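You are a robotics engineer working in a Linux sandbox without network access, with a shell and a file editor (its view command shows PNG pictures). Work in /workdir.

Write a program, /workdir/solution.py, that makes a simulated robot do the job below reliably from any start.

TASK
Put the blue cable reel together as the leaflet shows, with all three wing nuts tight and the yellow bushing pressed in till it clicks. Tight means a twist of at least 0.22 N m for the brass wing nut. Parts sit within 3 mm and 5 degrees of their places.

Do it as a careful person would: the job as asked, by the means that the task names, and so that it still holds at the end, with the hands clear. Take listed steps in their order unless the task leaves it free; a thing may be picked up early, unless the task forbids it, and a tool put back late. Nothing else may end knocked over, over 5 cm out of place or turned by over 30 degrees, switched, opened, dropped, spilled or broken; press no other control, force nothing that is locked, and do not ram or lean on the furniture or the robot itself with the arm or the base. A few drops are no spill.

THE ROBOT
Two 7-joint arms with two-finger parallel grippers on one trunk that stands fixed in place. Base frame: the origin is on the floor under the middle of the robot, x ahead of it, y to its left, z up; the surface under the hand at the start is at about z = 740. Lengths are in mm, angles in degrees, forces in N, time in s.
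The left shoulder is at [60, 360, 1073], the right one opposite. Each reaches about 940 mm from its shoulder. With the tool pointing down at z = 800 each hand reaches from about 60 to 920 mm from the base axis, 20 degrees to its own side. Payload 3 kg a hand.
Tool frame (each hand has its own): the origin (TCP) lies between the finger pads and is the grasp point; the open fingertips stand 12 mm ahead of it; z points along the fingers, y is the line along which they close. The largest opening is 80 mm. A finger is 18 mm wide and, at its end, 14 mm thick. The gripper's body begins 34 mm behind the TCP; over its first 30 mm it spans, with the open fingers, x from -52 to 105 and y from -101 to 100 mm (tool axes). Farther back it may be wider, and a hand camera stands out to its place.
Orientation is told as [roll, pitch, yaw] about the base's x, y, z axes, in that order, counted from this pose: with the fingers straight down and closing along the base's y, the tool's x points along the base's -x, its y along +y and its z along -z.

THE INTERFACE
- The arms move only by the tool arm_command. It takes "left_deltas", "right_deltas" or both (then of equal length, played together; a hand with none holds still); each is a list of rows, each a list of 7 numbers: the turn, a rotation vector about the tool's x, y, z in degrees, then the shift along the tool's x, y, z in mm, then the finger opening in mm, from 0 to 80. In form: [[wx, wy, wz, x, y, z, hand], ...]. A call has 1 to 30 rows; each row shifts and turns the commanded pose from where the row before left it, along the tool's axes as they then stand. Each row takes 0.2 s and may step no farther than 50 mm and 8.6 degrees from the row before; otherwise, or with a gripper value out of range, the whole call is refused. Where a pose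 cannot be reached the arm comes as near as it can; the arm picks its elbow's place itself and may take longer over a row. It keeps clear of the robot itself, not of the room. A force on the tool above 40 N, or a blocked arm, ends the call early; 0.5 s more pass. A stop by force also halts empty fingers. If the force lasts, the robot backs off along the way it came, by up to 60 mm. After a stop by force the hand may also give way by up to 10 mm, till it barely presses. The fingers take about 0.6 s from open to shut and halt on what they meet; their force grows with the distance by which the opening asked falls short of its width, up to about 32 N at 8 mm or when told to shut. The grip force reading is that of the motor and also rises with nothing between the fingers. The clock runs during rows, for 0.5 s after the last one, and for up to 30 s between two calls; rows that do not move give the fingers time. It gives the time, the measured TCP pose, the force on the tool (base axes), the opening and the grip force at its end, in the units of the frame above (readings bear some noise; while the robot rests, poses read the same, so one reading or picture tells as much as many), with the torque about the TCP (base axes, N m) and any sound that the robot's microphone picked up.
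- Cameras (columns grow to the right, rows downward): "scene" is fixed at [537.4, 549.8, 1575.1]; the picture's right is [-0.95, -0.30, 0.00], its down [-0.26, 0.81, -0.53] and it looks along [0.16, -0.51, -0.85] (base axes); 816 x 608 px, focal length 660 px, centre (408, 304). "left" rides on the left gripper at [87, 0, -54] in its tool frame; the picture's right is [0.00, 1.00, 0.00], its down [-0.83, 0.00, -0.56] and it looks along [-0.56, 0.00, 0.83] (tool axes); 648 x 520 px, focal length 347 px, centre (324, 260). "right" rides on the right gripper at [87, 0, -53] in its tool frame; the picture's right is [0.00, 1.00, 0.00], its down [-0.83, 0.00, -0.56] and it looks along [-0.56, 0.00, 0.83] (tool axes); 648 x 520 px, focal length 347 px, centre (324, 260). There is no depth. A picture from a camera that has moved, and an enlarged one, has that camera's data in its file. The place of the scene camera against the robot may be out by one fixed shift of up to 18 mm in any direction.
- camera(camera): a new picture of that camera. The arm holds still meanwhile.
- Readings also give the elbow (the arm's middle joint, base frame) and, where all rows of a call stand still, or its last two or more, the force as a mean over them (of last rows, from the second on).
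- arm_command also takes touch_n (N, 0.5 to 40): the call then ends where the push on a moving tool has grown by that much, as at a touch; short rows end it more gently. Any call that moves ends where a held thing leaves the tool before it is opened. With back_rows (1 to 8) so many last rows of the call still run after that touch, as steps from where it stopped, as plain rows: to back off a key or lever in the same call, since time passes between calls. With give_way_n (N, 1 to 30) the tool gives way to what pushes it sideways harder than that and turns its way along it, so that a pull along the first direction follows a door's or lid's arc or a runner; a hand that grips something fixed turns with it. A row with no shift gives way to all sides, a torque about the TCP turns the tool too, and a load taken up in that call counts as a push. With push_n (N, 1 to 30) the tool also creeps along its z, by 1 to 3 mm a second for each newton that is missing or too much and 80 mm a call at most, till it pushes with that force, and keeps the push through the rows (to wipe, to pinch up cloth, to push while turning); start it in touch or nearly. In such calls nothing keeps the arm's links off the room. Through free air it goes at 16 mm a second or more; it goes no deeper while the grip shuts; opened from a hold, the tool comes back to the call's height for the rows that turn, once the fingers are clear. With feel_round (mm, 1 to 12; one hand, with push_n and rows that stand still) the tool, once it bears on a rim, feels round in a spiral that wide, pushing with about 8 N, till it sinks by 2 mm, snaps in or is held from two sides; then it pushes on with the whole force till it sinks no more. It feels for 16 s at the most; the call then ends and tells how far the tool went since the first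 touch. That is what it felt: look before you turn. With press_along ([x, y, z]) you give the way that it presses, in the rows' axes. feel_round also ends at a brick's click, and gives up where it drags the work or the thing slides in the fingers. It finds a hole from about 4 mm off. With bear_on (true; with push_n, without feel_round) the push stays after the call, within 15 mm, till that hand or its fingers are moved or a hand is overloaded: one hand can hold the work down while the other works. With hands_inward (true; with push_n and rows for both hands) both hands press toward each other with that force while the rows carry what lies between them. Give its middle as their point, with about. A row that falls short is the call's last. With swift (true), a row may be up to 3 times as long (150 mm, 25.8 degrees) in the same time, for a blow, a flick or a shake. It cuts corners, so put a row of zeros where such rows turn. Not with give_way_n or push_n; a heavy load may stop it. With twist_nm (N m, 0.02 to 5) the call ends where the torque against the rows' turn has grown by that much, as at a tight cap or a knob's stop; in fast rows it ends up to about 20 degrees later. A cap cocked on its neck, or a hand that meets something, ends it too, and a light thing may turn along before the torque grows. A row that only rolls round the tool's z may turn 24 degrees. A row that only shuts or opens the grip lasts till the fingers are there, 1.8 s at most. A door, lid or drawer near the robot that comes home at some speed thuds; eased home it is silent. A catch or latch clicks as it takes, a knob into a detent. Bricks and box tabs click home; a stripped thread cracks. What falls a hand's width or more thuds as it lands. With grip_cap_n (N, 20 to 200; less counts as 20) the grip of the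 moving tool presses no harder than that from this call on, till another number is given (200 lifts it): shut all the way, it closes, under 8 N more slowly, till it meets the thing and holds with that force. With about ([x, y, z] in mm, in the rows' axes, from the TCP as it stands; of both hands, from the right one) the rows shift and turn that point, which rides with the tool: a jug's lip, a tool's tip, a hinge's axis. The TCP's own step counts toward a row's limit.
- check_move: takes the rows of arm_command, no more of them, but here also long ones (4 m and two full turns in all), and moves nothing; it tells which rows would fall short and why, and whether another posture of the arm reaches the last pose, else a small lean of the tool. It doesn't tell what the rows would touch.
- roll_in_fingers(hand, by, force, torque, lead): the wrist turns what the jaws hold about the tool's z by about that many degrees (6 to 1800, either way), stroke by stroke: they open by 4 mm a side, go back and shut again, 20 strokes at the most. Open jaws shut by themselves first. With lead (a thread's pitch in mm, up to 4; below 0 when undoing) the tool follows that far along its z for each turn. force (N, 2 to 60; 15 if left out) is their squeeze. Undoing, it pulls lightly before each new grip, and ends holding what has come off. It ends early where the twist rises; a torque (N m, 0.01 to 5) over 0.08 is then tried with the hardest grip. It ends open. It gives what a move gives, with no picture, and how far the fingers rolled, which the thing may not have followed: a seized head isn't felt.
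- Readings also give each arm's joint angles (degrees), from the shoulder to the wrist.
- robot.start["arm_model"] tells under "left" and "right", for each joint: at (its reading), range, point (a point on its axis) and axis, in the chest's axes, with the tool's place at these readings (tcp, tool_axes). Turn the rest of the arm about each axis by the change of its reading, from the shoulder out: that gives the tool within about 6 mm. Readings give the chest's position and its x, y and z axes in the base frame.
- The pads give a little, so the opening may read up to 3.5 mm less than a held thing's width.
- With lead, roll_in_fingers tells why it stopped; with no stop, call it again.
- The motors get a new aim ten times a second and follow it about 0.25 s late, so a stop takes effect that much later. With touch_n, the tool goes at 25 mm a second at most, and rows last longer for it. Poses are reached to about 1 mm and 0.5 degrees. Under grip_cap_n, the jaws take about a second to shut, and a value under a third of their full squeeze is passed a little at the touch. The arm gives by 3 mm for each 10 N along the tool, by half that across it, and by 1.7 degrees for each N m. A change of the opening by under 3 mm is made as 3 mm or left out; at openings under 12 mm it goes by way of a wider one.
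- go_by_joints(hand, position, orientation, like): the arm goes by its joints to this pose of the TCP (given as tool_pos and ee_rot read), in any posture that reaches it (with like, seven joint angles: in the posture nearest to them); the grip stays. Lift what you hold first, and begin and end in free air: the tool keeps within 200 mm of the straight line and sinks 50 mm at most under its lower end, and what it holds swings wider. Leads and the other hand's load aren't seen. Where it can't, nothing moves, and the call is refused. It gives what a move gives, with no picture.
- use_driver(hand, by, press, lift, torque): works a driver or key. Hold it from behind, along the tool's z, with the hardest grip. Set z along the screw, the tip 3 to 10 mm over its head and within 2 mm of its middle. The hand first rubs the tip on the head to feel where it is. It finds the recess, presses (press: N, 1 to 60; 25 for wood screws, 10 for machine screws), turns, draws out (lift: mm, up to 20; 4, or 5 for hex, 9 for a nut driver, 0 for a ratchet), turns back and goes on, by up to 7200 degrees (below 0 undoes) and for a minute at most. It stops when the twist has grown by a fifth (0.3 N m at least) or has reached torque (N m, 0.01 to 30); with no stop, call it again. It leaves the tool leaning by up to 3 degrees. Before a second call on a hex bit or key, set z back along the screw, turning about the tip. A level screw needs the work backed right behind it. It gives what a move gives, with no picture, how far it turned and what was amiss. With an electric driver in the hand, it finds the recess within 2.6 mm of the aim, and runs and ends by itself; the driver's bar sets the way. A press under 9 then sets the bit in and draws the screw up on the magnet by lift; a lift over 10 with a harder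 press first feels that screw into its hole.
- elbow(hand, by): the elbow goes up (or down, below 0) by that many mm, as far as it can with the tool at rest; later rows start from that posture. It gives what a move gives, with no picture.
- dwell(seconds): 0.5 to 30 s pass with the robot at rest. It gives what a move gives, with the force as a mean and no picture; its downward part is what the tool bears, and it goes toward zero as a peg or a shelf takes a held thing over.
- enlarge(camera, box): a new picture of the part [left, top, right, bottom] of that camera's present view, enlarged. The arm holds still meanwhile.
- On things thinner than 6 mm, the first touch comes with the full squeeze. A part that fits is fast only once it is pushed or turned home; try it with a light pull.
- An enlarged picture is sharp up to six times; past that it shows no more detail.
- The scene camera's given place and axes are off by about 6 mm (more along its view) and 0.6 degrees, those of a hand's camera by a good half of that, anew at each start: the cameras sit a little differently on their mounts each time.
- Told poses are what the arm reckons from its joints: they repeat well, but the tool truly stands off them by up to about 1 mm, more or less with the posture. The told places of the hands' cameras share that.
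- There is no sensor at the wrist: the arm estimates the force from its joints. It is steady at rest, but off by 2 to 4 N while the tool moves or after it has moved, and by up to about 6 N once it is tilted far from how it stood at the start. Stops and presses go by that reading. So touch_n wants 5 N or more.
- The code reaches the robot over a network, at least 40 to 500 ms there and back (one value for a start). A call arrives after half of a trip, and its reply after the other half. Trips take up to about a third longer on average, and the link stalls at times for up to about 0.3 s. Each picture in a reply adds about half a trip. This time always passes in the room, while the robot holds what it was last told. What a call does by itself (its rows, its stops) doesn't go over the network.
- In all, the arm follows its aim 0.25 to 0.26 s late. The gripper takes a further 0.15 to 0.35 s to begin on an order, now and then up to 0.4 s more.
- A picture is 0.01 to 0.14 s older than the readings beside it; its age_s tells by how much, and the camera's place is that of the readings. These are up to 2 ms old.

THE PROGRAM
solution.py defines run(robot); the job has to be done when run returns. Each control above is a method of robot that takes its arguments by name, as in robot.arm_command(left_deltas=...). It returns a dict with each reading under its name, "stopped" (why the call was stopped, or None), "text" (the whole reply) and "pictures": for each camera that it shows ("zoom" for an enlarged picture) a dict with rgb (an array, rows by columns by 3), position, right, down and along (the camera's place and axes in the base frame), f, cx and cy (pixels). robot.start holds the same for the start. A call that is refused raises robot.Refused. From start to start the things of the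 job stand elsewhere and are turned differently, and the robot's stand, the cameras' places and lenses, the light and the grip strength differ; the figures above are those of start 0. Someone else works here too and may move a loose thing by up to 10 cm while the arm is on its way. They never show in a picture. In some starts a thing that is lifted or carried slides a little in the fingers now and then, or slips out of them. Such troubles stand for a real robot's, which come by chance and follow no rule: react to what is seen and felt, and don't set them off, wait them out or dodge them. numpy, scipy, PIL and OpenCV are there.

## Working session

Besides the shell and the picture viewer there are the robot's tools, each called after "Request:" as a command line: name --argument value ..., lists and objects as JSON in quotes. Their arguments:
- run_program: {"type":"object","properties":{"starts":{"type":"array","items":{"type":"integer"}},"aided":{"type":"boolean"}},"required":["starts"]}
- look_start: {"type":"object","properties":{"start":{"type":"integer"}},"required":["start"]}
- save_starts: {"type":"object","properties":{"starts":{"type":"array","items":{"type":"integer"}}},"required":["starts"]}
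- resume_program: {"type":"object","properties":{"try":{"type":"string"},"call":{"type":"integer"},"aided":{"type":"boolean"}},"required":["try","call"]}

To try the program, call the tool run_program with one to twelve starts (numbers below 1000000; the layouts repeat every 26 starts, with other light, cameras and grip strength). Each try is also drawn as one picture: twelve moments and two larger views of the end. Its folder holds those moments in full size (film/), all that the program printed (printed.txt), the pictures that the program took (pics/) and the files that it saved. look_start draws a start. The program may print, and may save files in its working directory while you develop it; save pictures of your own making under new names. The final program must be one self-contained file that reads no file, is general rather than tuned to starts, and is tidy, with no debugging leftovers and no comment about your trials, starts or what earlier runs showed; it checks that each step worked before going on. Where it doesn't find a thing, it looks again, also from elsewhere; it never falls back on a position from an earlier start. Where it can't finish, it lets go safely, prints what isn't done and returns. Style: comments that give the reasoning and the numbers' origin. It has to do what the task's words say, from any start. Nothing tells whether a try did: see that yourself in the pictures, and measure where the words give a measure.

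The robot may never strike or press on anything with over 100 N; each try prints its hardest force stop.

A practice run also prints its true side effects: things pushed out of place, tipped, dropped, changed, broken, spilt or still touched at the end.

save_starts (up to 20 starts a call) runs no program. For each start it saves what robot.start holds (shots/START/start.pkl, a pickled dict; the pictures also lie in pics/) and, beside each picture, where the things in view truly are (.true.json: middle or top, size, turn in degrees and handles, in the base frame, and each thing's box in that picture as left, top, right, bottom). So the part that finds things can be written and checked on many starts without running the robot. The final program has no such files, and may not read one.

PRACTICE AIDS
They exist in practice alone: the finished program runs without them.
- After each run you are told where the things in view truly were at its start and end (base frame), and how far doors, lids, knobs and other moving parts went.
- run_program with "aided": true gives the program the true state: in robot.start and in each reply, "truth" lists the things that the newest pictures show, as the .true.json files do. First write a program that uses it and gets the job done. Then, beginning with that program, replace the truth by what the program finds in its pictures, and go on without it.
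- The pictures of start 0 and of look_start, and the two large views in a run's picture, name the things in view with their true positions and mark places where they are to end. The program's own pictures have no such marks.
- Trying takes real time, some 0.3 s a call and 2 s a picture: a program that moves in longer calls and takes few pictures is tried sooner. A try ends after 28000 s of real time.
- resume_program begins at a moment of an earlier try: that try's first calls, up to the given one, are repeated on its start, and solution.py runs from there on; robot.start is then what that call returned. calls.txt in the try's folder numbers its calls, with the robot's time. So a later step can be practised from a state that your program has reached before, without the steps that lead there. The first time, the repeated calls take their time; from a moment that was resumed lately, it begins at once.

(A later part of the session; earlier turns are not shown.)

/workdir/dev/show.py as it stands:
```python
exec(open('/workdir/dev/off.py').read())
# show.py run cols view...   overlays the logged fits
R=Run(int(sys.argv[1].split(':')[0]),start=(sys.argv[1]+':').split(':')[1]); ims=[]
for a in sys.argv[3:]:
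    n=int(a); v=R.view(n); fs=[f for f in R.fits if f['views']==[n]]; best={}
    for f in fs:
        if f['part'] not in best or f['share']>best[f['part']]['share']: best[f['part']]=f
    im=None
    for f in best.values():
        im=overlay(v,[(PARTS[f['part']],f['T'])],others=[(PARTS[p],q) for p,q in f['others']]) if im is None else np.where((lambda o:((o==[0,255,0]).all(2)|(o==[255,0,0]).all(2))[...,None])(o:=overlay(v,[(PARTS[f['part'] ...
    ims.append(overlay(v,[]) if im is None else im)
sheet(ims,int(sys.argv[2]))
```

Request:
run_program --starts '[3,4]' --aided true

```text
start 3: the program ran to its end; ended at 351 s after 199 calls; force stops 0; side effects: none; picture: runs/023_start3/film.png
truly, at the start (base frame, mm): lower reel flange middle [710.0, 10.0, 801.0], turned -108.0 degrees; barrel stave middle [732.0, 370.0, 795.0], turned -107.0 degrees; barrel stave middle [793.0, 352.0, 795.0], turned -107.0 degrees; barrel stave middle [853.0, 334.0, 795.0], turned -107.0 degrees; barrel stave middle [702.0, 271.0, 795.0], turned -107.0 degrees; barrel stave middle [762.0, 253.0, 795.0], turned -107.0 degrees; barrel stave middle [823.0, 234.0, 795.0], turned -107.0 degrees; axle tube middle [601.0, 231.0, 785.0], turned -94.0 degrees; upper reel flange middle [812.0, -316.0, 755.0], turned -83.0 degrees; axle bushing middle [576.0, -189.0, 751.0], turned -75.0 degrees; brass wing nut middle [567.0, 290.0, 749.0], turned -72.0 degrees; brass wing nut middle [593.0, 365.0, 749.0], turned -80.0 degrees; brass wing nut middle [610.0, -319.0, 749.0], turned -129.0 degrees
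truly, at the end (base frame, mm): lower reel flange middle [690.0, 25.0, 801.0], turned -107.0 degrees; barrel stave middle [739.0, 72.0, 795.0], turned -47.0 degrees; barrel stave middle [801.0, 338.0, 795.0], turned -115.0 degrees; barrel stave middle [853.0, 334.0, 795.0], turned -107.0 degrees; barrel stave middle [754.0, 5.0, 795.0], turned -107.0 degrees; barrel stave middle [706.0, -40.0, 795.0], turned -168.0 degrees; barrel stave middle [823.0, 234.0, 795.0], turned -107.0 degrees; axle tube middle [691.0, 25.0, 802.0], turned -110.0 degrees; upper reel flange middle [812.0, -316.0, 755.0], turned -83.0 degrees; axle bushing middle [576.0, -189.0, 751.0], turned -75.0 degrees; brass wing nut middle [567.0, 290.0, 749.0], turned -72.0 degrees; brass wing nut middle [593.0, 365.0, 749.0], turned -80.0 degrees; brass wing nut middle [610.0, -319.0, 749.0], turned -129.0 degrees; stave comb middle [779.0, 302.0, 752.0], turned -107.0 degrees
DROP 78 take<put_in [705.  270.9 864.7]
DROP 178 aim_at<put_in [795.3 350.6 970.1]
Stopped: lost the stave. Not done: staves, upper flange, wing nuts, bushing.

start 4: the program ran to its end; ended at 727 s after 420 calls; force stops 0; side effects: rl nut0 is still touched; picture: runs/023_start4/film.png
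truly, at the start (base frame, mm): lower reel flange middle [724.0, 18.0, 801.0], turned -106.0 degrees; barrel stave middle [723.0, 373.0, 795.0], turned -88.0 degrees; barrel stave middle [786.0, 376.0, 795.0], turned -88.0 degrees; barrel stave middle [849.0, 378.0, 795.0], turned -88.0 degrees; barrel stave middle [728.0, 269.0, 795.0], turned -88.0 degrees; barrel stave middle [791.0, 272.0, 795.0], turned -88.0 degrees; barrel stave middle [854.0, 274.0, 795.0], turned -88.0 degrees; axle tube middle [596.0, 207.0, 785.0], turned -86.0 degrees; upper reel flange middle [783.0, -286.0, 755.0], turned -89.0 degrees; axle bushing middle [594.0, -177.0, 751.0], turned -65.0 degrees; brass wing nut middle [645.0, 218.0, 749.0], turned -120.0 degrees; brass wing nut middle [638.0, 282.0, 749.0], turned -72.0 degrees; brass wing nut middle [622.0, -308.0, 749.0], turned -111.0 degrees
truly, at the end (base frame, mm): lower reel flange middle [690.0, 4.0, 801.0], turned -112.0 degrees; barrel stave middle [701.0, -63.0, 795.0], turned -172.0 degrees; barrel stave middle [638.0, -38.0, 795.0], turned 129.0 degrees; barrel stave middle [744.0, 45.0, 795.0], turned -52.0 degrees; barrel stave middle [681.0, 70.0, 795.0], turned 8.0 degrees; barrel stave middle [628.0, 28.0, 795.0], turned 69.0 degrees; axle tube middle [690.0, 3.0, 802.0], turned -108.0 degrees; upper reel flange middle [691.0, 3.0, 851.0], turned -113.0 degrees; axle bushing middle [594.0, -177.0, 751.0], turned -65.0 degrees; brass wing nut middle [482.0, 400.0, 988.0], turned 180.0 degrees; brass wing nut middle [638.0, 282.0, 749.0], turned -72.0 degrees; brass wing nut middle [670.0, -46.0, 860.0], turned -108.0 degrees; stave comb middle [792.0, 324.0, 752.0], turned -87.0 degrees
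Stopped: the wing nut is not on its rod. Not done: wing nuts, bushing.
```

```bash
cd /workdir; L=runs/023_start4/log.txt; n=$(grep -n "wing nut" $L | head -1 | cut -d: -f1); tail -n +$n $L | cut -c1-190 | sed 's/<fit_nuts//; s/<screw_down//' | awk 'NR<45 || NR>70' | head -170
```

```text
    fit locate<grip wing nut [241] 0.14 [ 624.5 -311.5  740. ] y67.0 t0.0 ERR [ 2.5 -3.5  0.5] y-2.0 truetilt 0 
    fit locate<grip wing nut [241] 0.77 [ 621.1 -306.3  740. ] y68.5 t0.0 ERR [-0.9  1.7  0.5] y-0.5 truetilt 0 
242 r grip<take [ 620.7 -306.1  777.7] y68.6 l0.3 f [ 0.3  1.2 -0.6] m-0.07 w 29.9 q7 -47 t399 
243 r grip<take [ 621.3 -306.5  756.5] y68.6 l0.3 f [1.4 1.1 2.9] m0.09 w 29.9 q7 -46 t401 
244 r grip<take [ 621.3 -306.6  756.6] y68.6 l0.3 f [1.4 1.  3.1] m0.07 w 13.6 q7 -46 t403 
245 r take [ 621.7 -306.1  780.8] y68.6 l0.3 f [ 0.3  0.2 -1. ] m-0.13 w 13.6 q7 -47 t405 
246 r aim_at<start_nut [ 620.9 -306.7  957.6] y68.6 l0.3 f [1.3 1.9 1.6] m-0.04 w 13.6 q7 -57 t406 
247 r aim_at<start_nut [659.3 -48.5 958.2] y174.7 l0.7 f [-0.8 -0.1  1.5] m-0.07 w 13.6 q7 -130 t410 
    fit see_held<aim_at wing nut [248] 0.54 [660.2 -47.8 943.1] y174.0 t0.9 ERR [0.3 0.2 1.6] y-1.0 truetilt 1 inhand [ 0.6 -0.7 15.1] [ 0.  -1.2  0.6]
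    fit see_held<aim_at wing nut [248] 0.48 [665.7 -48.6 946.4] y174.4 t11.3 ERR [ 3.8 -0.5  4.7] y-0.6 truetilt 1 inhand [ 6.2 -0.4 11.9] [-0.  -1.   0.2]
    fit locate<see_reel upper flange [248] 0.90 [677.2   2.3 835.4] y9.3 t0.0 ERR [-1.8  1.3 -0.1] y0.3 truetilt 0 
249 r aim_at<start_nut [657.  -49.6 957. ] y175.2 l1.3 f [1.7 1.5 2.2] m0.01 w 13.6 q7 -130 t411 
250 r aim_at<start_nut [657.3 -48.7 893. ] y175.2 l1.3 f [0.4 1.9 3.1] m-0.05 w 13.6 q7 -128 t415 
    fit see_held<aim_at wing nut [251] 0.78 [655.6 -47.5 875.8] y176.3 t0.6 ERR [-2.5  1.5 -0.7] y0.3 truetilt 1 inhand [-2.2 -1.1 17.1] [ 0.2  0.7 -1.9]
    fit see_held<aim_at wing nut [251] 0.63 [657.6 -47.8 876.5] y174.9 t11.2 ERR [-2.3  1.3 -0.2] y-1.1 truetilt 1 inhand [-0.2 -0.9 16.5] [-0.  -0.6 -0.5]
    fit see_reel<aim_at upper flange [251] 0.84 [677.    2.8 835.9] y9.3 t0.0 ERR [-2.   1.8  0.4] y0.3 truetilt 0 
    fit locate<start_nut tie rod [251] 1.00 [657.6 -48.4 740. ] y174.8 t0.0  
252 r lower<start_nut [659.7 -49.7 886.7] y173.7 l0.8 f [0.7 0.8 3. ] m-0.10 w 13.6 q7 -127 t416 
253 r lower<start_nut [659.6 -49.6 882.9] y173.7 l0.9 f [-0.5  1.1  3.3] m0.21 w 13.6 q7 -127 t417 
254 r lower<start_nut [659.6 -49.5 877.4] y173.7 l0.8 f [-0.5  1.3  3.5] m-0.09 w 13.6 q7 -126 t419 stopped in row 4 (right hand): touch; the commanded pose now lies on the row's line, as fa
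255 r start_nut [658.6 -49.7 873.2] y174.4 l0.8 f [2.1 2.2 2.5] m-0.06 w 13.6 q7 -127 t436 the right tool went since the first touch: [-0.7, -0.2, -4.1]
256 r screw_down [658.3 -51.1 872.8] y-5.3 l0.7 f [ 1.7 -1.2  2.6] m-0.18 w 13.6 q7 36 t439 
257 r wind_back [657.8 -50.7 872.6] y-5.3 l0.7 f [2.1 1.6 1.6] m-0.11 w 23.8 q7 36 t441 
258 r wind_back [658.  -50.6 894. ] y-5.3 l0.6 f [-0.2  0.7  0.8] m-0.07 w 23.8 q7 35 t442 
259 r wind_back [657.3 -49.9 893.7] y174.8 l1.0 f [0.3 1.6 0.5] m-0.26 w 23.8 q7 -131 t444 
260 r wind_back [658.3 -49.6 886.4] y174.3 l0.6 f [1.4 1.  3.8] m-0.16 w 23.8 q7 -129 t445 
261 r wind_back [658.1 -49.  872.1] y174.4 l0.6 f [1.2 1.2 2.1] m0.02 w 23.8 q7 -128 t446 
262 r wind_back [658.5 -50.5 872. ] y174.4 l0.6 f [1.5 0.9 1.4] m-0.21 w 13.6 q7 -129 t448 
263 r screw_down [658.7 -48.9 871.4] y-4.8 l0.9 f [-2.6  4.4  2. ] m0.04 w 13.6 q7 34 t453 
264 r wind_back [659.  -50.1 871.5] y-4.9 l0.9 f [-2.   1.9  1.2] m0.03 w 23.8 q7 34 t455 
265 r wind_back [658.6 -49.9 894.2] y-4.9 l0.9 f [0.2 0.7 0.9] m-0.09 w 23.8 q7 34 t456 
266 r wind_back [658.9 -49.4 894. ] y174.7 l0.6 f [2.1 1.5 1.4] m-0.02 w 23.8 q7 -131 t459 
267 r wind_back [657.8 -49.9 885.9] y174.4 l0.8 f [0.8 1.7 2.1] m0.08 w 23.8 q7 -130 t459 
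268 r wind_back [659.  -50.3 871.5] y174.4 l0.8 f [-0.7  1.5  0.4] m0.13 w 23.8 q7 -129 t461 
269 r wind_back [658.9 -50.1 871.9] y174.4 l0.8 f [-0.9  2.1  0.6] m0.08 w 13.6 q7 -129 t462 
270 r screw_down [659.4 -50.8 871.3] y-4.6 l0.9 f [ 0.7 -0.6  0.5] m-0.09 w 13.6 q7 33 t465 
271 r wind_back [659.  -49.9 871.3] y-4.6 l0.8 f [-0.7  1.9  0.3] m-0.12 w 23.5 q7 33 t467 
272 r wind_back [658.9 -49.8 893. ] y-4.6 l0.8 f [-0.4  2.3  1.2] m-0.25 w 23.5 q7 33 t468 
273 r wind_back [658.5 -50.8 892.6] y174.8 l1.2 f [0.8 2.4 1.7] m-0.06 w 23.5 q7 -132 t470 
274 r wind_back [658.5 -49.6 886.1] y174.4 l0.6 f [0.8 0.4 2.5] m-0.11 w 23.5 q7 -131 t471 
275 r wind_back [658.9 -49.3 872. ] y174.4 l0.6 f [1.4 1.7 3.4] m-0.09 w 23.5 q7 -130 t472 
276 r wind_back [658.9 -49.6 872. ] y174.4 l0.6 f [1.4 1.1 3.3] m-0.06 w 13.6 q7 -130 t474 
278 l hold_reel [676.4 158.1 975.7] y-90.0 l37.9 f [0.3 0.3 1.1] m0.12 w 0.0 q7 -96 t478 
279 l hold_reel [677.6  98.4 879.8] y-89.9 l37.8 f [ 0.7 -0.5 -0.1] m0.18 w 0.0 q7 -94 t479 
306 r wind_back [658.2 -49.3 892.7] y174.8 l0.5 f [0.8 3.  1.5] m-0.20 w 23.8 q7 -134 t529 
307 r wind_back [658.  -49.9 883.4] y174.4 l0.9 f [0.2 2.6 1.9] m-0.13 w 23.8 q7 -133 t530 
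308 r wind_back [658.4 -49.7 870. ] y174.4 l1.1 f [-0.1  0.6  0.7] m-0.05 w 23.8 q7 -132 t531 
309 r wind_back [658.3 -49.9 870.2] y174.4 l1.1 f [ 0.4 -0.4  0.4] m-0.06 w 12.8 q7 -132 t532 
310 r screw_down [658.7 -49.9 869.7] y-5.0 l0.9 f [2.2 2.9 1.5] m-0.09 w 12.8 q7 30 t535 
311 r wind_back [658.5 -49.9 869.8] y-4.9 l0.9 f [1.  2.9 1.7] m-0.05 w 23.8 q7 30 t537 
312 r wind_back [658.6 -50.  891.5] y-4.9 l0.9 f [0.7 2.3 0.1] m-0.22 w 23.8 q7 30 t538 
313 r wind_back [658.8 -50.  891.8] y174.6 l1.0 f [0.5 0.3 1.9] m-0.07 w 23.8 q7 -136 t541 
314 r wind_back [659.  -49.4 883.9] y174.6 l0.8 f [0.5 1.2 3. ] m-0.12 w 23.8 q7 -134 t541 
315 r wind_back [658.5 -50.  869.7] y174.6 l0.7 f [0.6 0.9 4.2] m-0.03 w 23.8 q7 -134 t543 
316 r wind_back [659.5 -49.9 870.2] y174.1 l0.7 f [ 2.4 -0.1  4.2] m-0.02 w 12.8 q7 -134 t544 
317 r screw_down [658.1 -49.9 869.6] y-5.1 l0.8 f [-1.8  1.   3.8] m-0.07 w 12.8 q7 29 t547 
318 r wind_back [658.9 -49.4 869.6] y-4.6 l0.8 f [1.4 1.8 2.9] m-0.14 w 23.8 q7 28 t549 
319 r wind_back [659.  -49.8 891.5] y-4.6 l0.8 f [1.1 1.6 0.9] m-0.16 w 23.8 q7 28 t550 
320 r wind_back [658.5 -50.5 891.3] y174.7 l0.5 f [-0.4  2.1  1.6] m0.05 w 23.8 q7 -137 t553 
321 r wind_back [658.5 -48.9 883.4] y174.3 l0.7 f [-0.2  1.4  3.2] m-0.10 w 23.8 q7 -135 t554 
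322 r wind_back [659.2 -49.6 869.2] y174.3 l0.6 f [0.3 1.1 2. ] m-0.11 w 23.8 q7 -135 t555 
323 r wind_back [659.1 -49.9 869.4] y174.2 l0.7 f [0.3 1.  2. ] m-0.14 w 12.8 q7 -135 t556 
324 r screw_down [659.1 -49.9 869.3] y159.3 l0.7 f [2.9 0.9 1.7] m0.00 w 12.8 q7 -121 t558 
325 r screw_down [659.  -50.  869.3] y144.1 l1.0 f [1.4 1.8 3. ] m-0.05 w 12.8 q7 -107 t560 
326 r screw_down [659.  -50.1 869.2] y129.2 l0.7 f [2.  2.4 1.7] m-0.08 w 12.8 q7 -94 t561 
327 r screw_down [658.9 -50.1 869.2] y114.3 l0.7 f [0.5 2.5 2.9] m-0.16 w 12.8 q7 -80 t563 
328 r screw_down [658.8 -50.1 869.1] y99.3 l0.6 f [2.1 0.9 1. ] m-0.11 w 12.8 q7 -67 t565 
329 r screw_down [658.8 -50.1 869.1] y84.5 l0.7 f [-1.4  1.3  3.1] m-0.01 w 12.8 q7 -53 t566 
330 r screw_down [658.7 -50.1 869. ] y69.1 l0.7 f [-2.4  1.1  1.6] m-0.14 w 12.8 q7 -39 t568 
331 r screw_down [658.7 -50.  869. ] y54.5 l0.7 f [-3.9  1.   1.4] m-0.11 w 12.8 q7 -25 t569 
332 r screw_down [658.8 -50.  868.9] y39.2 l0.6 f [-3.6 -0.6 -0.4] m0.00 w 12.8 q7 -12 t571 
333 r screw_down [658.7 -49.9 868.9] y24.4 l0.8 f [1.2 1.  2.1] m-0.08 w 12.8 q7 1 t573 
334 r screw_down [658.7 -49.8 868.8] y9.2 l0.7 f [-2.9  1.4  3.3] m-0.08 w 12.8 q7 15 t574 
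335 r screw_down [658.7 -49.8 868.8] y-5.9 l0.9 f [1.2 1.2 1.6] m-0.03 w 12.8 q7 29 t576 
336 r wind_back [658.3 -49.8 869. ] y-5.9 l0.9 f [0.3 0.6 1.5] m-0.02 w 23.8 q7 29 t578 
337 r wind_back [658.8 -49.4 891.2] y-5.9 l0.9 f [0.1 0.6 1.2] m-0.06 w 23.8 q7 29 t579 
338 r wind_back [658.7 -49.6 890.2] y175.1 l0.6 f [-1.2  1.2  2.9] m-0.03 w 23.8 q7 -138 t581 
339 r wind_back [658.7 -50.1 882.9] y174.4 l0.9 f [-0.5  2.5  2.5] m-0.06 w 23.8 q7 -136 t582 
340 r wind_back [658.7 -49.5 868.4] y174.4 l0.9 f [0.4 1.8 2.8] m-0.02 w 23.8 q7 -136 t583 
341 r wind_back [658.5 -49.7 868.5] y174.4 l0.9 f [0. 1. 3.] m-0.06 w 12.8 q7 -136 t585 
342 r screw_down [658.5 -49.5 868.4] y159.4 l0.9 f [1.3 1.8 3.7] m-0.12 w 12.8 q7 -122 t587 
343 r screw_down [658.6 -49.4 868.4] y144.3 l0.7 f [1.4 1.5 1. ] m0.06 w 12.8 q7 -108 t588 
344 r screw_down [658.7 -49.3 868.4] y129.4 l0.7 f [3.  0.3 3.8] m-0.07 w 12.8 q7 -95 t590 
345 r screw_down [658.8 -49.3 868.3] y114.5 l0.6 f [2.8 0.  1.9] m-0.03 w 12.8 q7 -81 t592 
346 r screw_down [658.9 -49.3 868.3] y99.2 l0.8 f [2.6 2.  0.9] m0.02 w 12.8 q7 -67 t594 
347 r screw_down [658.9 -49.2 868.3] y84.1 l0.8 f [2.7 1.3 0.5] m-0.14 w 12.8 q7 -53 t596 
348 r screw_down [659.  -49.4 868.3] y69.4 l0.8 f [ 3.   1.2 -0.6] m-0.06 w 12.8 q7 -40 t597 
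349 r screw_down [659.1 -49.4 868.2] y54.2 l0.8 f [ 0.7  1.5 -1.9] m-0.09 w 12.8 q7 -26 t599 
350 r screw_down [659.2 -49.5 868.2] y39.1 l0.8 f [ 0.3  2.2 -0.2] m-0.04 w 12.8 q7 -12 t600 
351 r screw_down [659.1 -49.7 868.2] y24.1 l0.9 f [ 0.8  3.  -0.5] m-0.11 w 12.8 q7 1 t602 
352 r screw_down [659.  -49.7 868.1] y9.3 l0.9 f [ 0.9  1.2 -1.5] m-0.03 w 12.8 q7 14 t604 
353 r screw_down [659.  -49.8 868.1] y-5.8 l0.7 f [ 0.4  2.6 -1.7] m-0.28 w 12.8 q7 27 t605 
354 r wind_back [658.6 -49.7 869.3] y-5.7 l0.7 f [3.7 0.9 2.4] m-0.02 w 23.8 q7 27 t608 
355 r wind_back [658.6 -49.9 891.7] y-5.7 l0.7 f [ 0.   1.7 -0.7] m-0.21 w 23.8 q7 28 t609 
356 r wind_back [658.5 -49.6 891.2] y174.7 l0.6 f [-1.5  2.1  1.2] m-0.15 w 23.8 q7 -138 t611 
357 r wind_back [658.  -49.4 882.4] y174.6 l0.6 f [-0.3  1.7  1.2] m-0.05 w 23.8 q7 -137 t612 
358 r wind_back [658.9 -49.9 868.6] y174.5 l1.0 f [-0.4  4.   1.4] m-0.04 w 23.8 q7 -137 t614 
359 r wind_back [658.8 -49.9 868.9] y174.5 l1.0 f [-0.1  4.8  1.7] m-0.04 w 12.8 q7 -137 t615 
360 r screw_down [658.8 -50.  868.9] y159.4 l1.0 f [1.4 3.2 2.4] m-0.06 w 12.8 q7 -123 t617 
361 r screw_down [658.8 -50.  868.8] y144.3 l0.8 f [0.3 3.3 2.4] m-0.16 w 12.8 q7 -109 t618 
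362 r screw_down [658.8 -50.  868.8] y129.4 l0.8 f [-3.5  1.6  3.8] m-0.09 w 12.8 q7 -95 t620 
363 r screw_down [658.7 -50.1 868.7] y114.2 l0.8 f [1.1 2.1 2.1] m-0.12 w 12.8 q7 -81 t622 
364 r screw_down [658.7 -50.1 868.7] y99.6 l0.7 f [-1.  -0.1  2.6] m-0.08 w 12.8 q7 -69 t623 
365 r screw_down [658.7 -50.1 868.6] y84.2 l0.7 f [0.  1.2 4.8] m-0.11 w 12.8 q7 -55 t625 
366 r screw_down [658.7 -50.1 868.6] y69.5 l0.7 f [-2.3 -0.4  2.2] m-0.03 w 12.8 q7 -41 t627 
367 r screw_down [658.8 -50.  868.5] y54.4 l0.8 f [-0.2 -0.1  3.1] m-0.08 w 12.8 q7 -27 t628 
368 r screw_down [658.8 -49.9 868.5] y39.4 l0.8 f [2.4 0.9 2.4] m-0.01 w 12.8 q7 -13 t630 
369 r screw_down [658.7 -49.9 868.4] y24.3 l0.9 f [-3.3  1.7  2.7] m0.07 w 12.8 q7 0 t632 
370 r screw_down [658.7 -49.9 868.4] y9.3 l0.8 f [2.3 3.1 3.6] m-0.10 w 12.8 q7 13 t633 
371 r screw_down [658.8 -49.8 868.3] y-5.0 l0.7 f [-3.2  0.5  2.9] m0.29 w 13.0 q7 26 t635 
372 r wind_back [658.6 -49.8 868.5] y-5.6 l0.7 f [-0.9  2.3  2.6] m-0.07 w 24.1 q7 27 t636 
373 r wind_back [659.  -49.4 890.5] y-5.5 l0.7 f [0.  2.1 0.5] m0.03 w 24.1 q7 26 t637 
374 r wind_back [658.2 -49.6 889.8] y174.3 l0.8 f [0.2 1.9 2.1] m-0.14 w 24.1 q7 -139 t640 
375 r wind_back [658.3 -49.4 882.6] y174.1 l0.9 f [-0.6  2.5  3.6] m-0.18 w 24.1 q7 -138 t641 
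376 r wind_back [659.1 -49.5 868.6] y174.1 l1.1 f [0.9 2.1 2.6] m-0.09 w 24.1 q7 -137 t642 
377 r wind_back [659.1 -49.8 868.6] y174.4 l1.1 f [-0.1  1.7  2.3] m0.02 w 13.0 q7 -137 t644 
378 r screw_down [658.9 -49.5 868.5] y159.2 l0.8 f [-2.8 -1.3  1.9] m-0.03 w 13.0 q7 -123 t645 
379 r screw_down [658.9 -49.6 868.5] y144.3 l0.8 f [2.2 1.7 1.7] m0.03 w 13.0 q7 -110 t647 
380 r screw_down [658.8 -49.6 868.5] y129.9 l0.8 f [0.9 2.7 3.6] m0.18 w 13.0 q7 -96 t649 
381 r screw_down [658.6 -49.4 868.4] y114.4 l0.8 f [-2.5 -0.2  3.3] m0.11 w 13.0 q7 -82 t650 
382 r screw_down [658.6 -49.4 868.4] y99.3 l0.8 f [-2.4 -1.3  4.6] m0.20 w 13.0 q7 -69 t652 
383 r screw_down [658.6 -49.4 868.3] y85.1 l0.9 f [-1.1  0.5  1.8] m0.32 w 13.0 q7 -56 t653 
384 r screw_down [658.4 -49.4 868.3] y69.7 l0.9 f [-2.1  0.4  1.3] m0.15 w 13.0 q7 -42 t655 
385 r screw_down [658.5 -49.4 868.3] y55.0 l0.6 f [-3.7  1.   2.5] m0.34 w 13.0 q7 -29 t657 
386 r screw_down [658.4 -49.4 868.2] y40.9 l0.6 f [-3.6  1.7  2.3] m0.95 w 13.6 q7 -16 t658 
387 r screw_down [658.2 -49.5 868.4] y40.7 l0.5 f [-2.4 -0.9  2.7] m-0.06 w 24.4 q7 -16 t660 
388 r screw_down [658.1 -50.1 975.5] y39.2 l1.1 f [-1.   1.3  0.8] m-0.15 w 24.4 q7 -13 t661 
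389 l screw_down [677.   98.7 877. ] y-90.1 l37.9 f [ 1.1 -0.8  0.3] m0.01 w 0.0 q7 -94 t662 
390 l screw_down [677.  158.9 971.9] y-90.1 l37.9 f [ 1.4 -0.3  0.7] m0.10 w 0.0 q7 -96 t664 
391 r park<arm_for [ 477.3 -398.2  999.8] y-0.5 l0.1 f [ 0.1  1.3 -0.8] m-0.07 w 24.4 q7 1 t666 
393 l grip<take [676.7 159.2 974.6] y-90.1 l37.9 f [ 0.5 -0.6  1.9] m0.04 w 0.0 q7 -96 t667 
394 l grip<take [643.6 213.8 974.8] y-101.4 l0.4 f [0.3 0.5 0. ] m0.09 w 29.9 q7 -79 t669 
395 l grip<take [644.7 213.3 790.4] y-101.4 l0.2 f [-0.6  0.5  1.5] m0.01 w 29.9 q7 -70 t671 
    fit locate<grip wing nut [396] 0.28 [644.6 213.9 740. ] y59.5 t0.0 ERR [-0.4 -4.1  0.5] y-0.5 truetilt 0 
    fit locate<grip wing nut [396] 0.79 [645.6 217.1 739.9] y60.2 t0.0 ERR [ 0.6 -0.9  0.4] y0.2 truetilt 0 
397 l grip<take [645.3 217.  776.8] y-102.0 l0.2 f [-0.4  1.   1.3] m0.12 w 29.9 q7 -70 t672 
398 l grip<take [645.8 217.  755.9] y-101.9 l0.3 f [0.1 1.  1. ] m-0.01 w 29.9 q7 -69 t674 
399 l grip<take [645.8 217.  755.9] y-101.9 l0.2 f [0.2 0.9 1. ] m0.00 w 12.8 q7 -69 t676 
400 l take [645.5 217.9 779.9] y-101.9 l0.2 f [-0.2 -0.1  0.3] m-0.03 w 12.8 q7 -70 t677 
401 l aim_at<start_nut [645.8 217.  956.6] y-101.9 l0.2 f [-0.1  0.6 -1.1] m0.05 w 12.8 q7 -79 t679 
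402 l aim_at<start_nut [730.2  11.6 957.1] y4.7 l0.3 f [ 1.   2.1 -0.4] m0.11 w 12.8 q7 36 t683 
    fit see_held<aim_at wing nut [403] 0.67 [731.2  12.  940.6] y164.0 t0.8 ERR [ 1.4 -0.1 -0.9] y-1.0 truetilt 0 inhand [-1.1  0.2 16.5] [-0.1  0.6  2.7]
    fit see_held<aim_at wing nut [403] 0.65 [733.1  12.  939.3] y165.2 t2.6 ERR [ 3.6 -0.  -2.2] y0.2 truetilt 0 inhand [-3.   0.1 17.8] [-0.1 -1.4  1.6]
    fit locate<see_reel upper flange [403] 0.72 [679.4  -0.4 835.3] y10.4 t0.0 ERR [ 0.4 -0.4 -0.2] y3.4 truetilt 0 
404 l aim_at<start_nut [732.5   1.  957. ] y0.6 l0.6 f [-0.3  0.   0.8] m0.08 w 12.8 q7 33 t684 
405 l aim_at<start_nut [732.4   1.  893.7] y0.7 l0.8 f [-0.7  0.4  0.3] m0.13 w 12.8 q7 33 t687 
    fit see_held<aim_at wing nut [406] 0.76 [734.3   1.  876.4] y159.6 t0.2 ERR [ 2.2  0.  -1.1] y-1.4 truetilt 1 inhand [-1.7  0.1 17.4] [-0.1 -0.1  0.4]
    fit see_reel<aim_at upper flange [406] 0.63 [679.1  -0.3 835.8] y2.1 t0.0 ERR [ 0.1 -0.3  0.3] y-4.9 truetilt 0 
    fit locate<start_nut tie rod [406] 0.11 [732.8   1.2 740. ] y159.8 t0.0  
    fit locate<start_nut tie rod [406] 0.22 [730.2   0.2 740. ] y159.8 t0.0  
407 l lower<start_nut [730.9   1.4 887.4] y0.7 l1.1 f [0.3 1.4 0.4] m-0.02 w 12.8 q7 34 t689 
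408 l lower<start_nut [731.1   1.3 882.4] y0.7 l1.1 f [0.  0.6 1.2] m0.03 w 12.8 q7 34 t690 
409 l lower<start_nut [731.1   1.3 877.7] y0.7 l1.5 f [0.2 0.2 2. ] m0.09 w 12.8 q7 34 t691 stopped in row 4 (left hand): touch; the commanded pose now lies on the row's line, as far along a
410 l start_nut [732.1  -0.7 874.2] y-0.1 l1.5 f [ 0.3 -0.2  3.2] m-0.08 w 12.8 q7 33 t709 the left tool went since the first touch: [1.0, -1.9, -3.4]
411 l screw_down [732.1  -0.4 873.5] y-178.4 l1.6 f [-1.6 -0.5  3.2] m0.07 w 12.8 q7 -134 t712 
412 l wind_back [731.6  -0.4 872.9] y-178.3 l1.6 f [-2.   0.6  2.5] m0.08 w 23.8 q7 -134 t714 
413 l wind_back [732.7  -0.9 895.3] y-178.3 l1.6 f [ 0.9 -0.9  1.4] m0.16 w 23.8 q7 -134 t715 
414 l wind_back [732.3  -1.  894.5] y0.3 l1.6 f [ 0.4 -0.1  2. ] m-0.01 w 23.8 q7 31 t717 
415 l wind_back [732.1  -0.4 886.8] y0.0 l1.5 f [0.3 0.2 1.1] m-0.04 w 23.8 q7 32 t718 
416 l wind_back [731.8  -0.2 873.5] y0.0 l1.4 f [-2.1  0.8  1.4] m0.14 w 23.8 q7 32 t719 
417 l wind_back [732.    0.  873.2] y0.1 l1.4 f [-0.9  1.2  1.5] m0.06 w 2.6 q7 32 t721 
Stopped: the wing nut is not on its rod. Not done: wing nuts, bushing.
418 l park<run [732.5  -0.6 974.4] y0.0 l1.4 f [ 0.3  0.9 -0.1] m0.03 w 2.6 q7 32 t722 
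419 l park<run [ 480.2  400.1 1000.8] y-0.2 l0.3 f [-1.2  0.8 -0.2] m0.03 w 2.6 q7 -5 t725 
420 r park<run [ 479.9 -399.3  999.7] y-0.5 l0.1 f [-1.3  2.5  2. ] m-0.25 w 24.4 q7 1 t727 
```

```bash
cd /workdir; L=runs/023_start3/log.txt; grep -A14 -B6 "^78 " $L | cut -c1-200; echo ....; grep -A24 -B8 "^178 " $L | cut -c1-200
```

```text
72 l grip<take [708.  270.5 974.8] y-106.3 l0.2 f [-0.1 -0.5  0.5] m0.02 w 30.3 q7 -81 t135 
73 l grip<take [707.1 269.7 875. ] y-106.1 l0.1 f [-0.6 -1.2 -0.5] m0.08 w 30.3 q7 -77 t137 
    fit locate<grip stave [74] 0.86 [705.2 270.3 748. ] y-16.0 t0.0 ERR [-0.5  0.3  0.5] y1.0 truetilt 0 
75 l grip<take [704.7 270.9 860.4] y-106.1 l0.2 f [ 0.2 -0.9 -0.1] m0.05 w 30.3 q7 -77 t138 
76 l grip<take [705.1 270.5 839.9] y-106.1 l0.1 f [ 0.3  0.7 -0.5] m0.16 w 30.3 q7 -76 t140 
77 l grip<take [705.2 270.5 839.8] y-106.1 l0.2 f [ 0.1  1.1 -0.4] m0.07 w 7.5 q7 -75 t142 
78 l take<put_in [705.  270.9 864.7] y-106.1 l0.1 f [-0.6  0.7 -0.6] m-0.08 w 0.0 q7 -76 t144 stopped in row 5 (left hand): the held thing left the tool
79 l aim_at<put_in [704.6 270.9 970.1] y-106.1 l0.2 f [ 0.4  0.5 -0.5] m0.07 w 0.0 q7 -81 t145 
80 l aim_at<put_in [758.7   3.4 969.3] y-107.0 l0.1 f [ 0.4  0.4 -0.3] m0.24 w 0.0 q7 -68 t147 
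82 l look_round<find_again [759.1   3.9 976. ] y-106.9 l0.0 f [-0.1  0.1 -1.1] m-0.05 w 0.0 q7 -69 t148 
83 l look_round<find_again [ 595.9  271.2 1014. ] y0.0 l0.2 f [ 1.2 -0.6  0.1] m0.12 w 80.1 q7 11 t152 
85 l look_round<find_again [ 682.9  398.5 1015.4] y-80.0 l0.2 f [ 0.4 -0.7 -0.9] m0.07 w 80.1 q7 -74 t155 
88 l grip<take [704.8 270.8 974.7] y-105.5 l0.2 f [-0.4  0.6 -0.2] m-0.03 w 30.3 q7 -84 t163 
89 l grip<take [705.5 271.1 874.8] y-105.4 l0.2 f [ 0.6  0.3 -1.2] m0.04 w 30.3 q7 -79 t164 
    fit locate<grip stave [90] 0.93 [704.1 271.3 748. ] y-15.1 t0.0 ERR [-0.6  0.4  0.5] y0.9 truetilt 0 
91 l grip<take [704.7 271.7 861.4] y-104.9 l0.3 f [-0.3  0.1 -0.3] m0.04 w 30.3 q7 -79 t166 
92 l grip<take [704.  271.3 840.1] y-105.0 l0.1 f [-0.5  0.3  0.1] m0.21 w 30.3 q7 -78 t167 
93 l grip<take [703.9 271.3 840.2] y-105.0 l0.1 f [-0.3  0.3  0.1] m0.23 w 7.5 q7 -78 t169 
94 l take<put_in [703.8 271.8 864.7] y-105.0 l0.1 f [-0.4  0.7 -0.9] m0.09 w 7.5 q7 -79 t171 
95 l aim_at<put_in [704.1 271.3 970.8] y-105.0 l0.1 f [-0.4 -0.3  0.2] m0.10 w 7.5 q7 -83 t172 
96 l aim_at<put_in [758.9   3.4 970.7] y-107.4 l0.0 f [-0.5  0.4  0. ] m0.08 w 7.5 q7 -70 t175 
....
170 l grip<take [708.9 -42.4 975. ] y-165.6 l1.4 f [ 0.1  0.2 -0.7] m0.04 w 20.4 q7 -122 t282 
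171 l grip<take [797.9 352.4 974. ] y-106.9 l0.2 f [-0.6  0.5 -0.5] m0.05 w 30.3 q7 -97 t285 
172 l grip<take [796.  352.9 874.7] y-107.0 l0.1 f [-0.7 -0.5  1.2] m0.00 w 30.3 q7 -95 t287 
    fit locate<grip stave [173] 0.93 [795.7 351.6 747.9] y-16.0 t0.0 ERR [-0.1  0.7  0.4] y1.0 truetilt 0 
174 l grip<take [795.3 351.1 860.6] y-106.0 l0.1 f [-1.1  0.   0.3] m0.16 w 30.3 q7 -94 t288 
175 l grip<take [795.7 351.1 839.8] y-106.0 l0.1 f [-0.1 -0.6  0.2] m0.06 w 30.3 q7 -94 t290 
176 l grip<take [795.7 351.2 839.9] y-106.0 l0.1 f [-0.1 -0.4  0.4] m0.06 w 7.5 q7 -94 t292 
177 l take<put_in [795.8 351.6 865.7] y-106.0 l0.1 f [ 0.  -0.1 -0.6] m-0.03 w 7.5 q7 -94 t293 
178 l aim_at<put_in [795.3 350.6 970.1] y-106.0 l0.1 f [-0.4 -0.8 -0.5] m-0.03 w 0.0 q7 -96 t295 heard: thud stopped in row 3 (left hand): the held thing left the tool
179 l aim_at<put_in [673.9  96.1 969.8] y12.8 l0.1 f [-0.6  0.9  0. ] m0.14 w 0.0 q7 40 t299 
181 l look_round<find_again [674.   96.4 975.2] y12.7 l0.1 f [-0.7  0.6 -1. ] m0.07 w 0.0 q7 39 t300 
182 l look_round<find_again [ 686.1  352.3 1015.3] y0.0 l0.2 f [ 1.2 -0.7  0. ] m0.04 w 79.5 q7 2 t302 
184 l look_round<find_again [ 773.5  479.2 1015.5] y-80.2 l0.3 f [-0.4 -0.8  0.9] m0.06 w 79.5 q7 -85 t305 
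186 l look_round<find_again [ 756.1  351.7 1015.4] y0.1 l0.0 f [ 0.6  1.6 -0.7] m0.11 w 79.5 q7 1 t313 
188 l look_round<find_again [ 791.2  472.1 1015. ] y-79.9 l0.3 f [-0.5  0.  -0.7] m-0.01 w 79.5 q7 -84 t316 
190 l look_round<find_again [ 685.9  471.  1015. ] y-0.1 l0.2 f [ 0.9 -0.1 -0.4] m0.03 w 79.5 q7 -9 t325 
192 l look_round<find_again [ 760.8  596.3 1015.6] y-80.0 l0.1 f [-0.6  0.7 -1. ] m0.15 w 79.5 q7 -94 t328 
194 l look_round<find_again [ 686.2  230.7 1014.7] y0.1 l0.2 f [-0.3 -0.1 -0.3] m0.12 w 79.5 q7 14 t337 
196 l look_round<find_again [ 773.3  360.3 1014.4] y-80.1 l0.2 f [-1.  -0.3  0.4] m0.04 w 79.5 q7 -74 t340 
Stopped: lost the stave. Not done: staves, upper flange, wing nuts, bushing.
198 l park<run [ 479.7  400.1 1000. ] y-0.2 l0.3 f [ 0.1 -0.9  0.3] m0.12 w 79.5 q7 -9 t349 
199 r park<run [ 479.9 -399.7 1000. ] y-0.1 l0.1 f [ 0.8 -1.5 -1.1] m-0.11 w 80.1 q7 -8 t350 
```

```bash
cd /workdir; for r in 022_start3 022_start4 023_start3 023_start4; do ls -l --time-style=full-iso runs/$r runs/$r/pics | awk '{print $7,$9}' | grep -v "^ " | sort | sed -n '1p;$p' | tr '\n' ' '; echo; done; nproc; head -5 runs/023_start4/calls.txt | cut -c1-200; python3 dev/show.py 23:4 3 248 251 403 406
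```

```text
00:00:00.000000000 000_left.json 23:17:55.269612170 film 
00:00:00.000000000 000_left.json 23:24:23.069624160 film 
00:00:00.000000000 000_left.json 23:33:40.321641390 film 
00:00:00.000000000 000_left.json 23:53:54.133678919 film 
2
1 1.4 s arm_command
2 1.6 s camera
3 4.5 s arm_command
4 4.6 s camera
5 7.9 s arm_command
```

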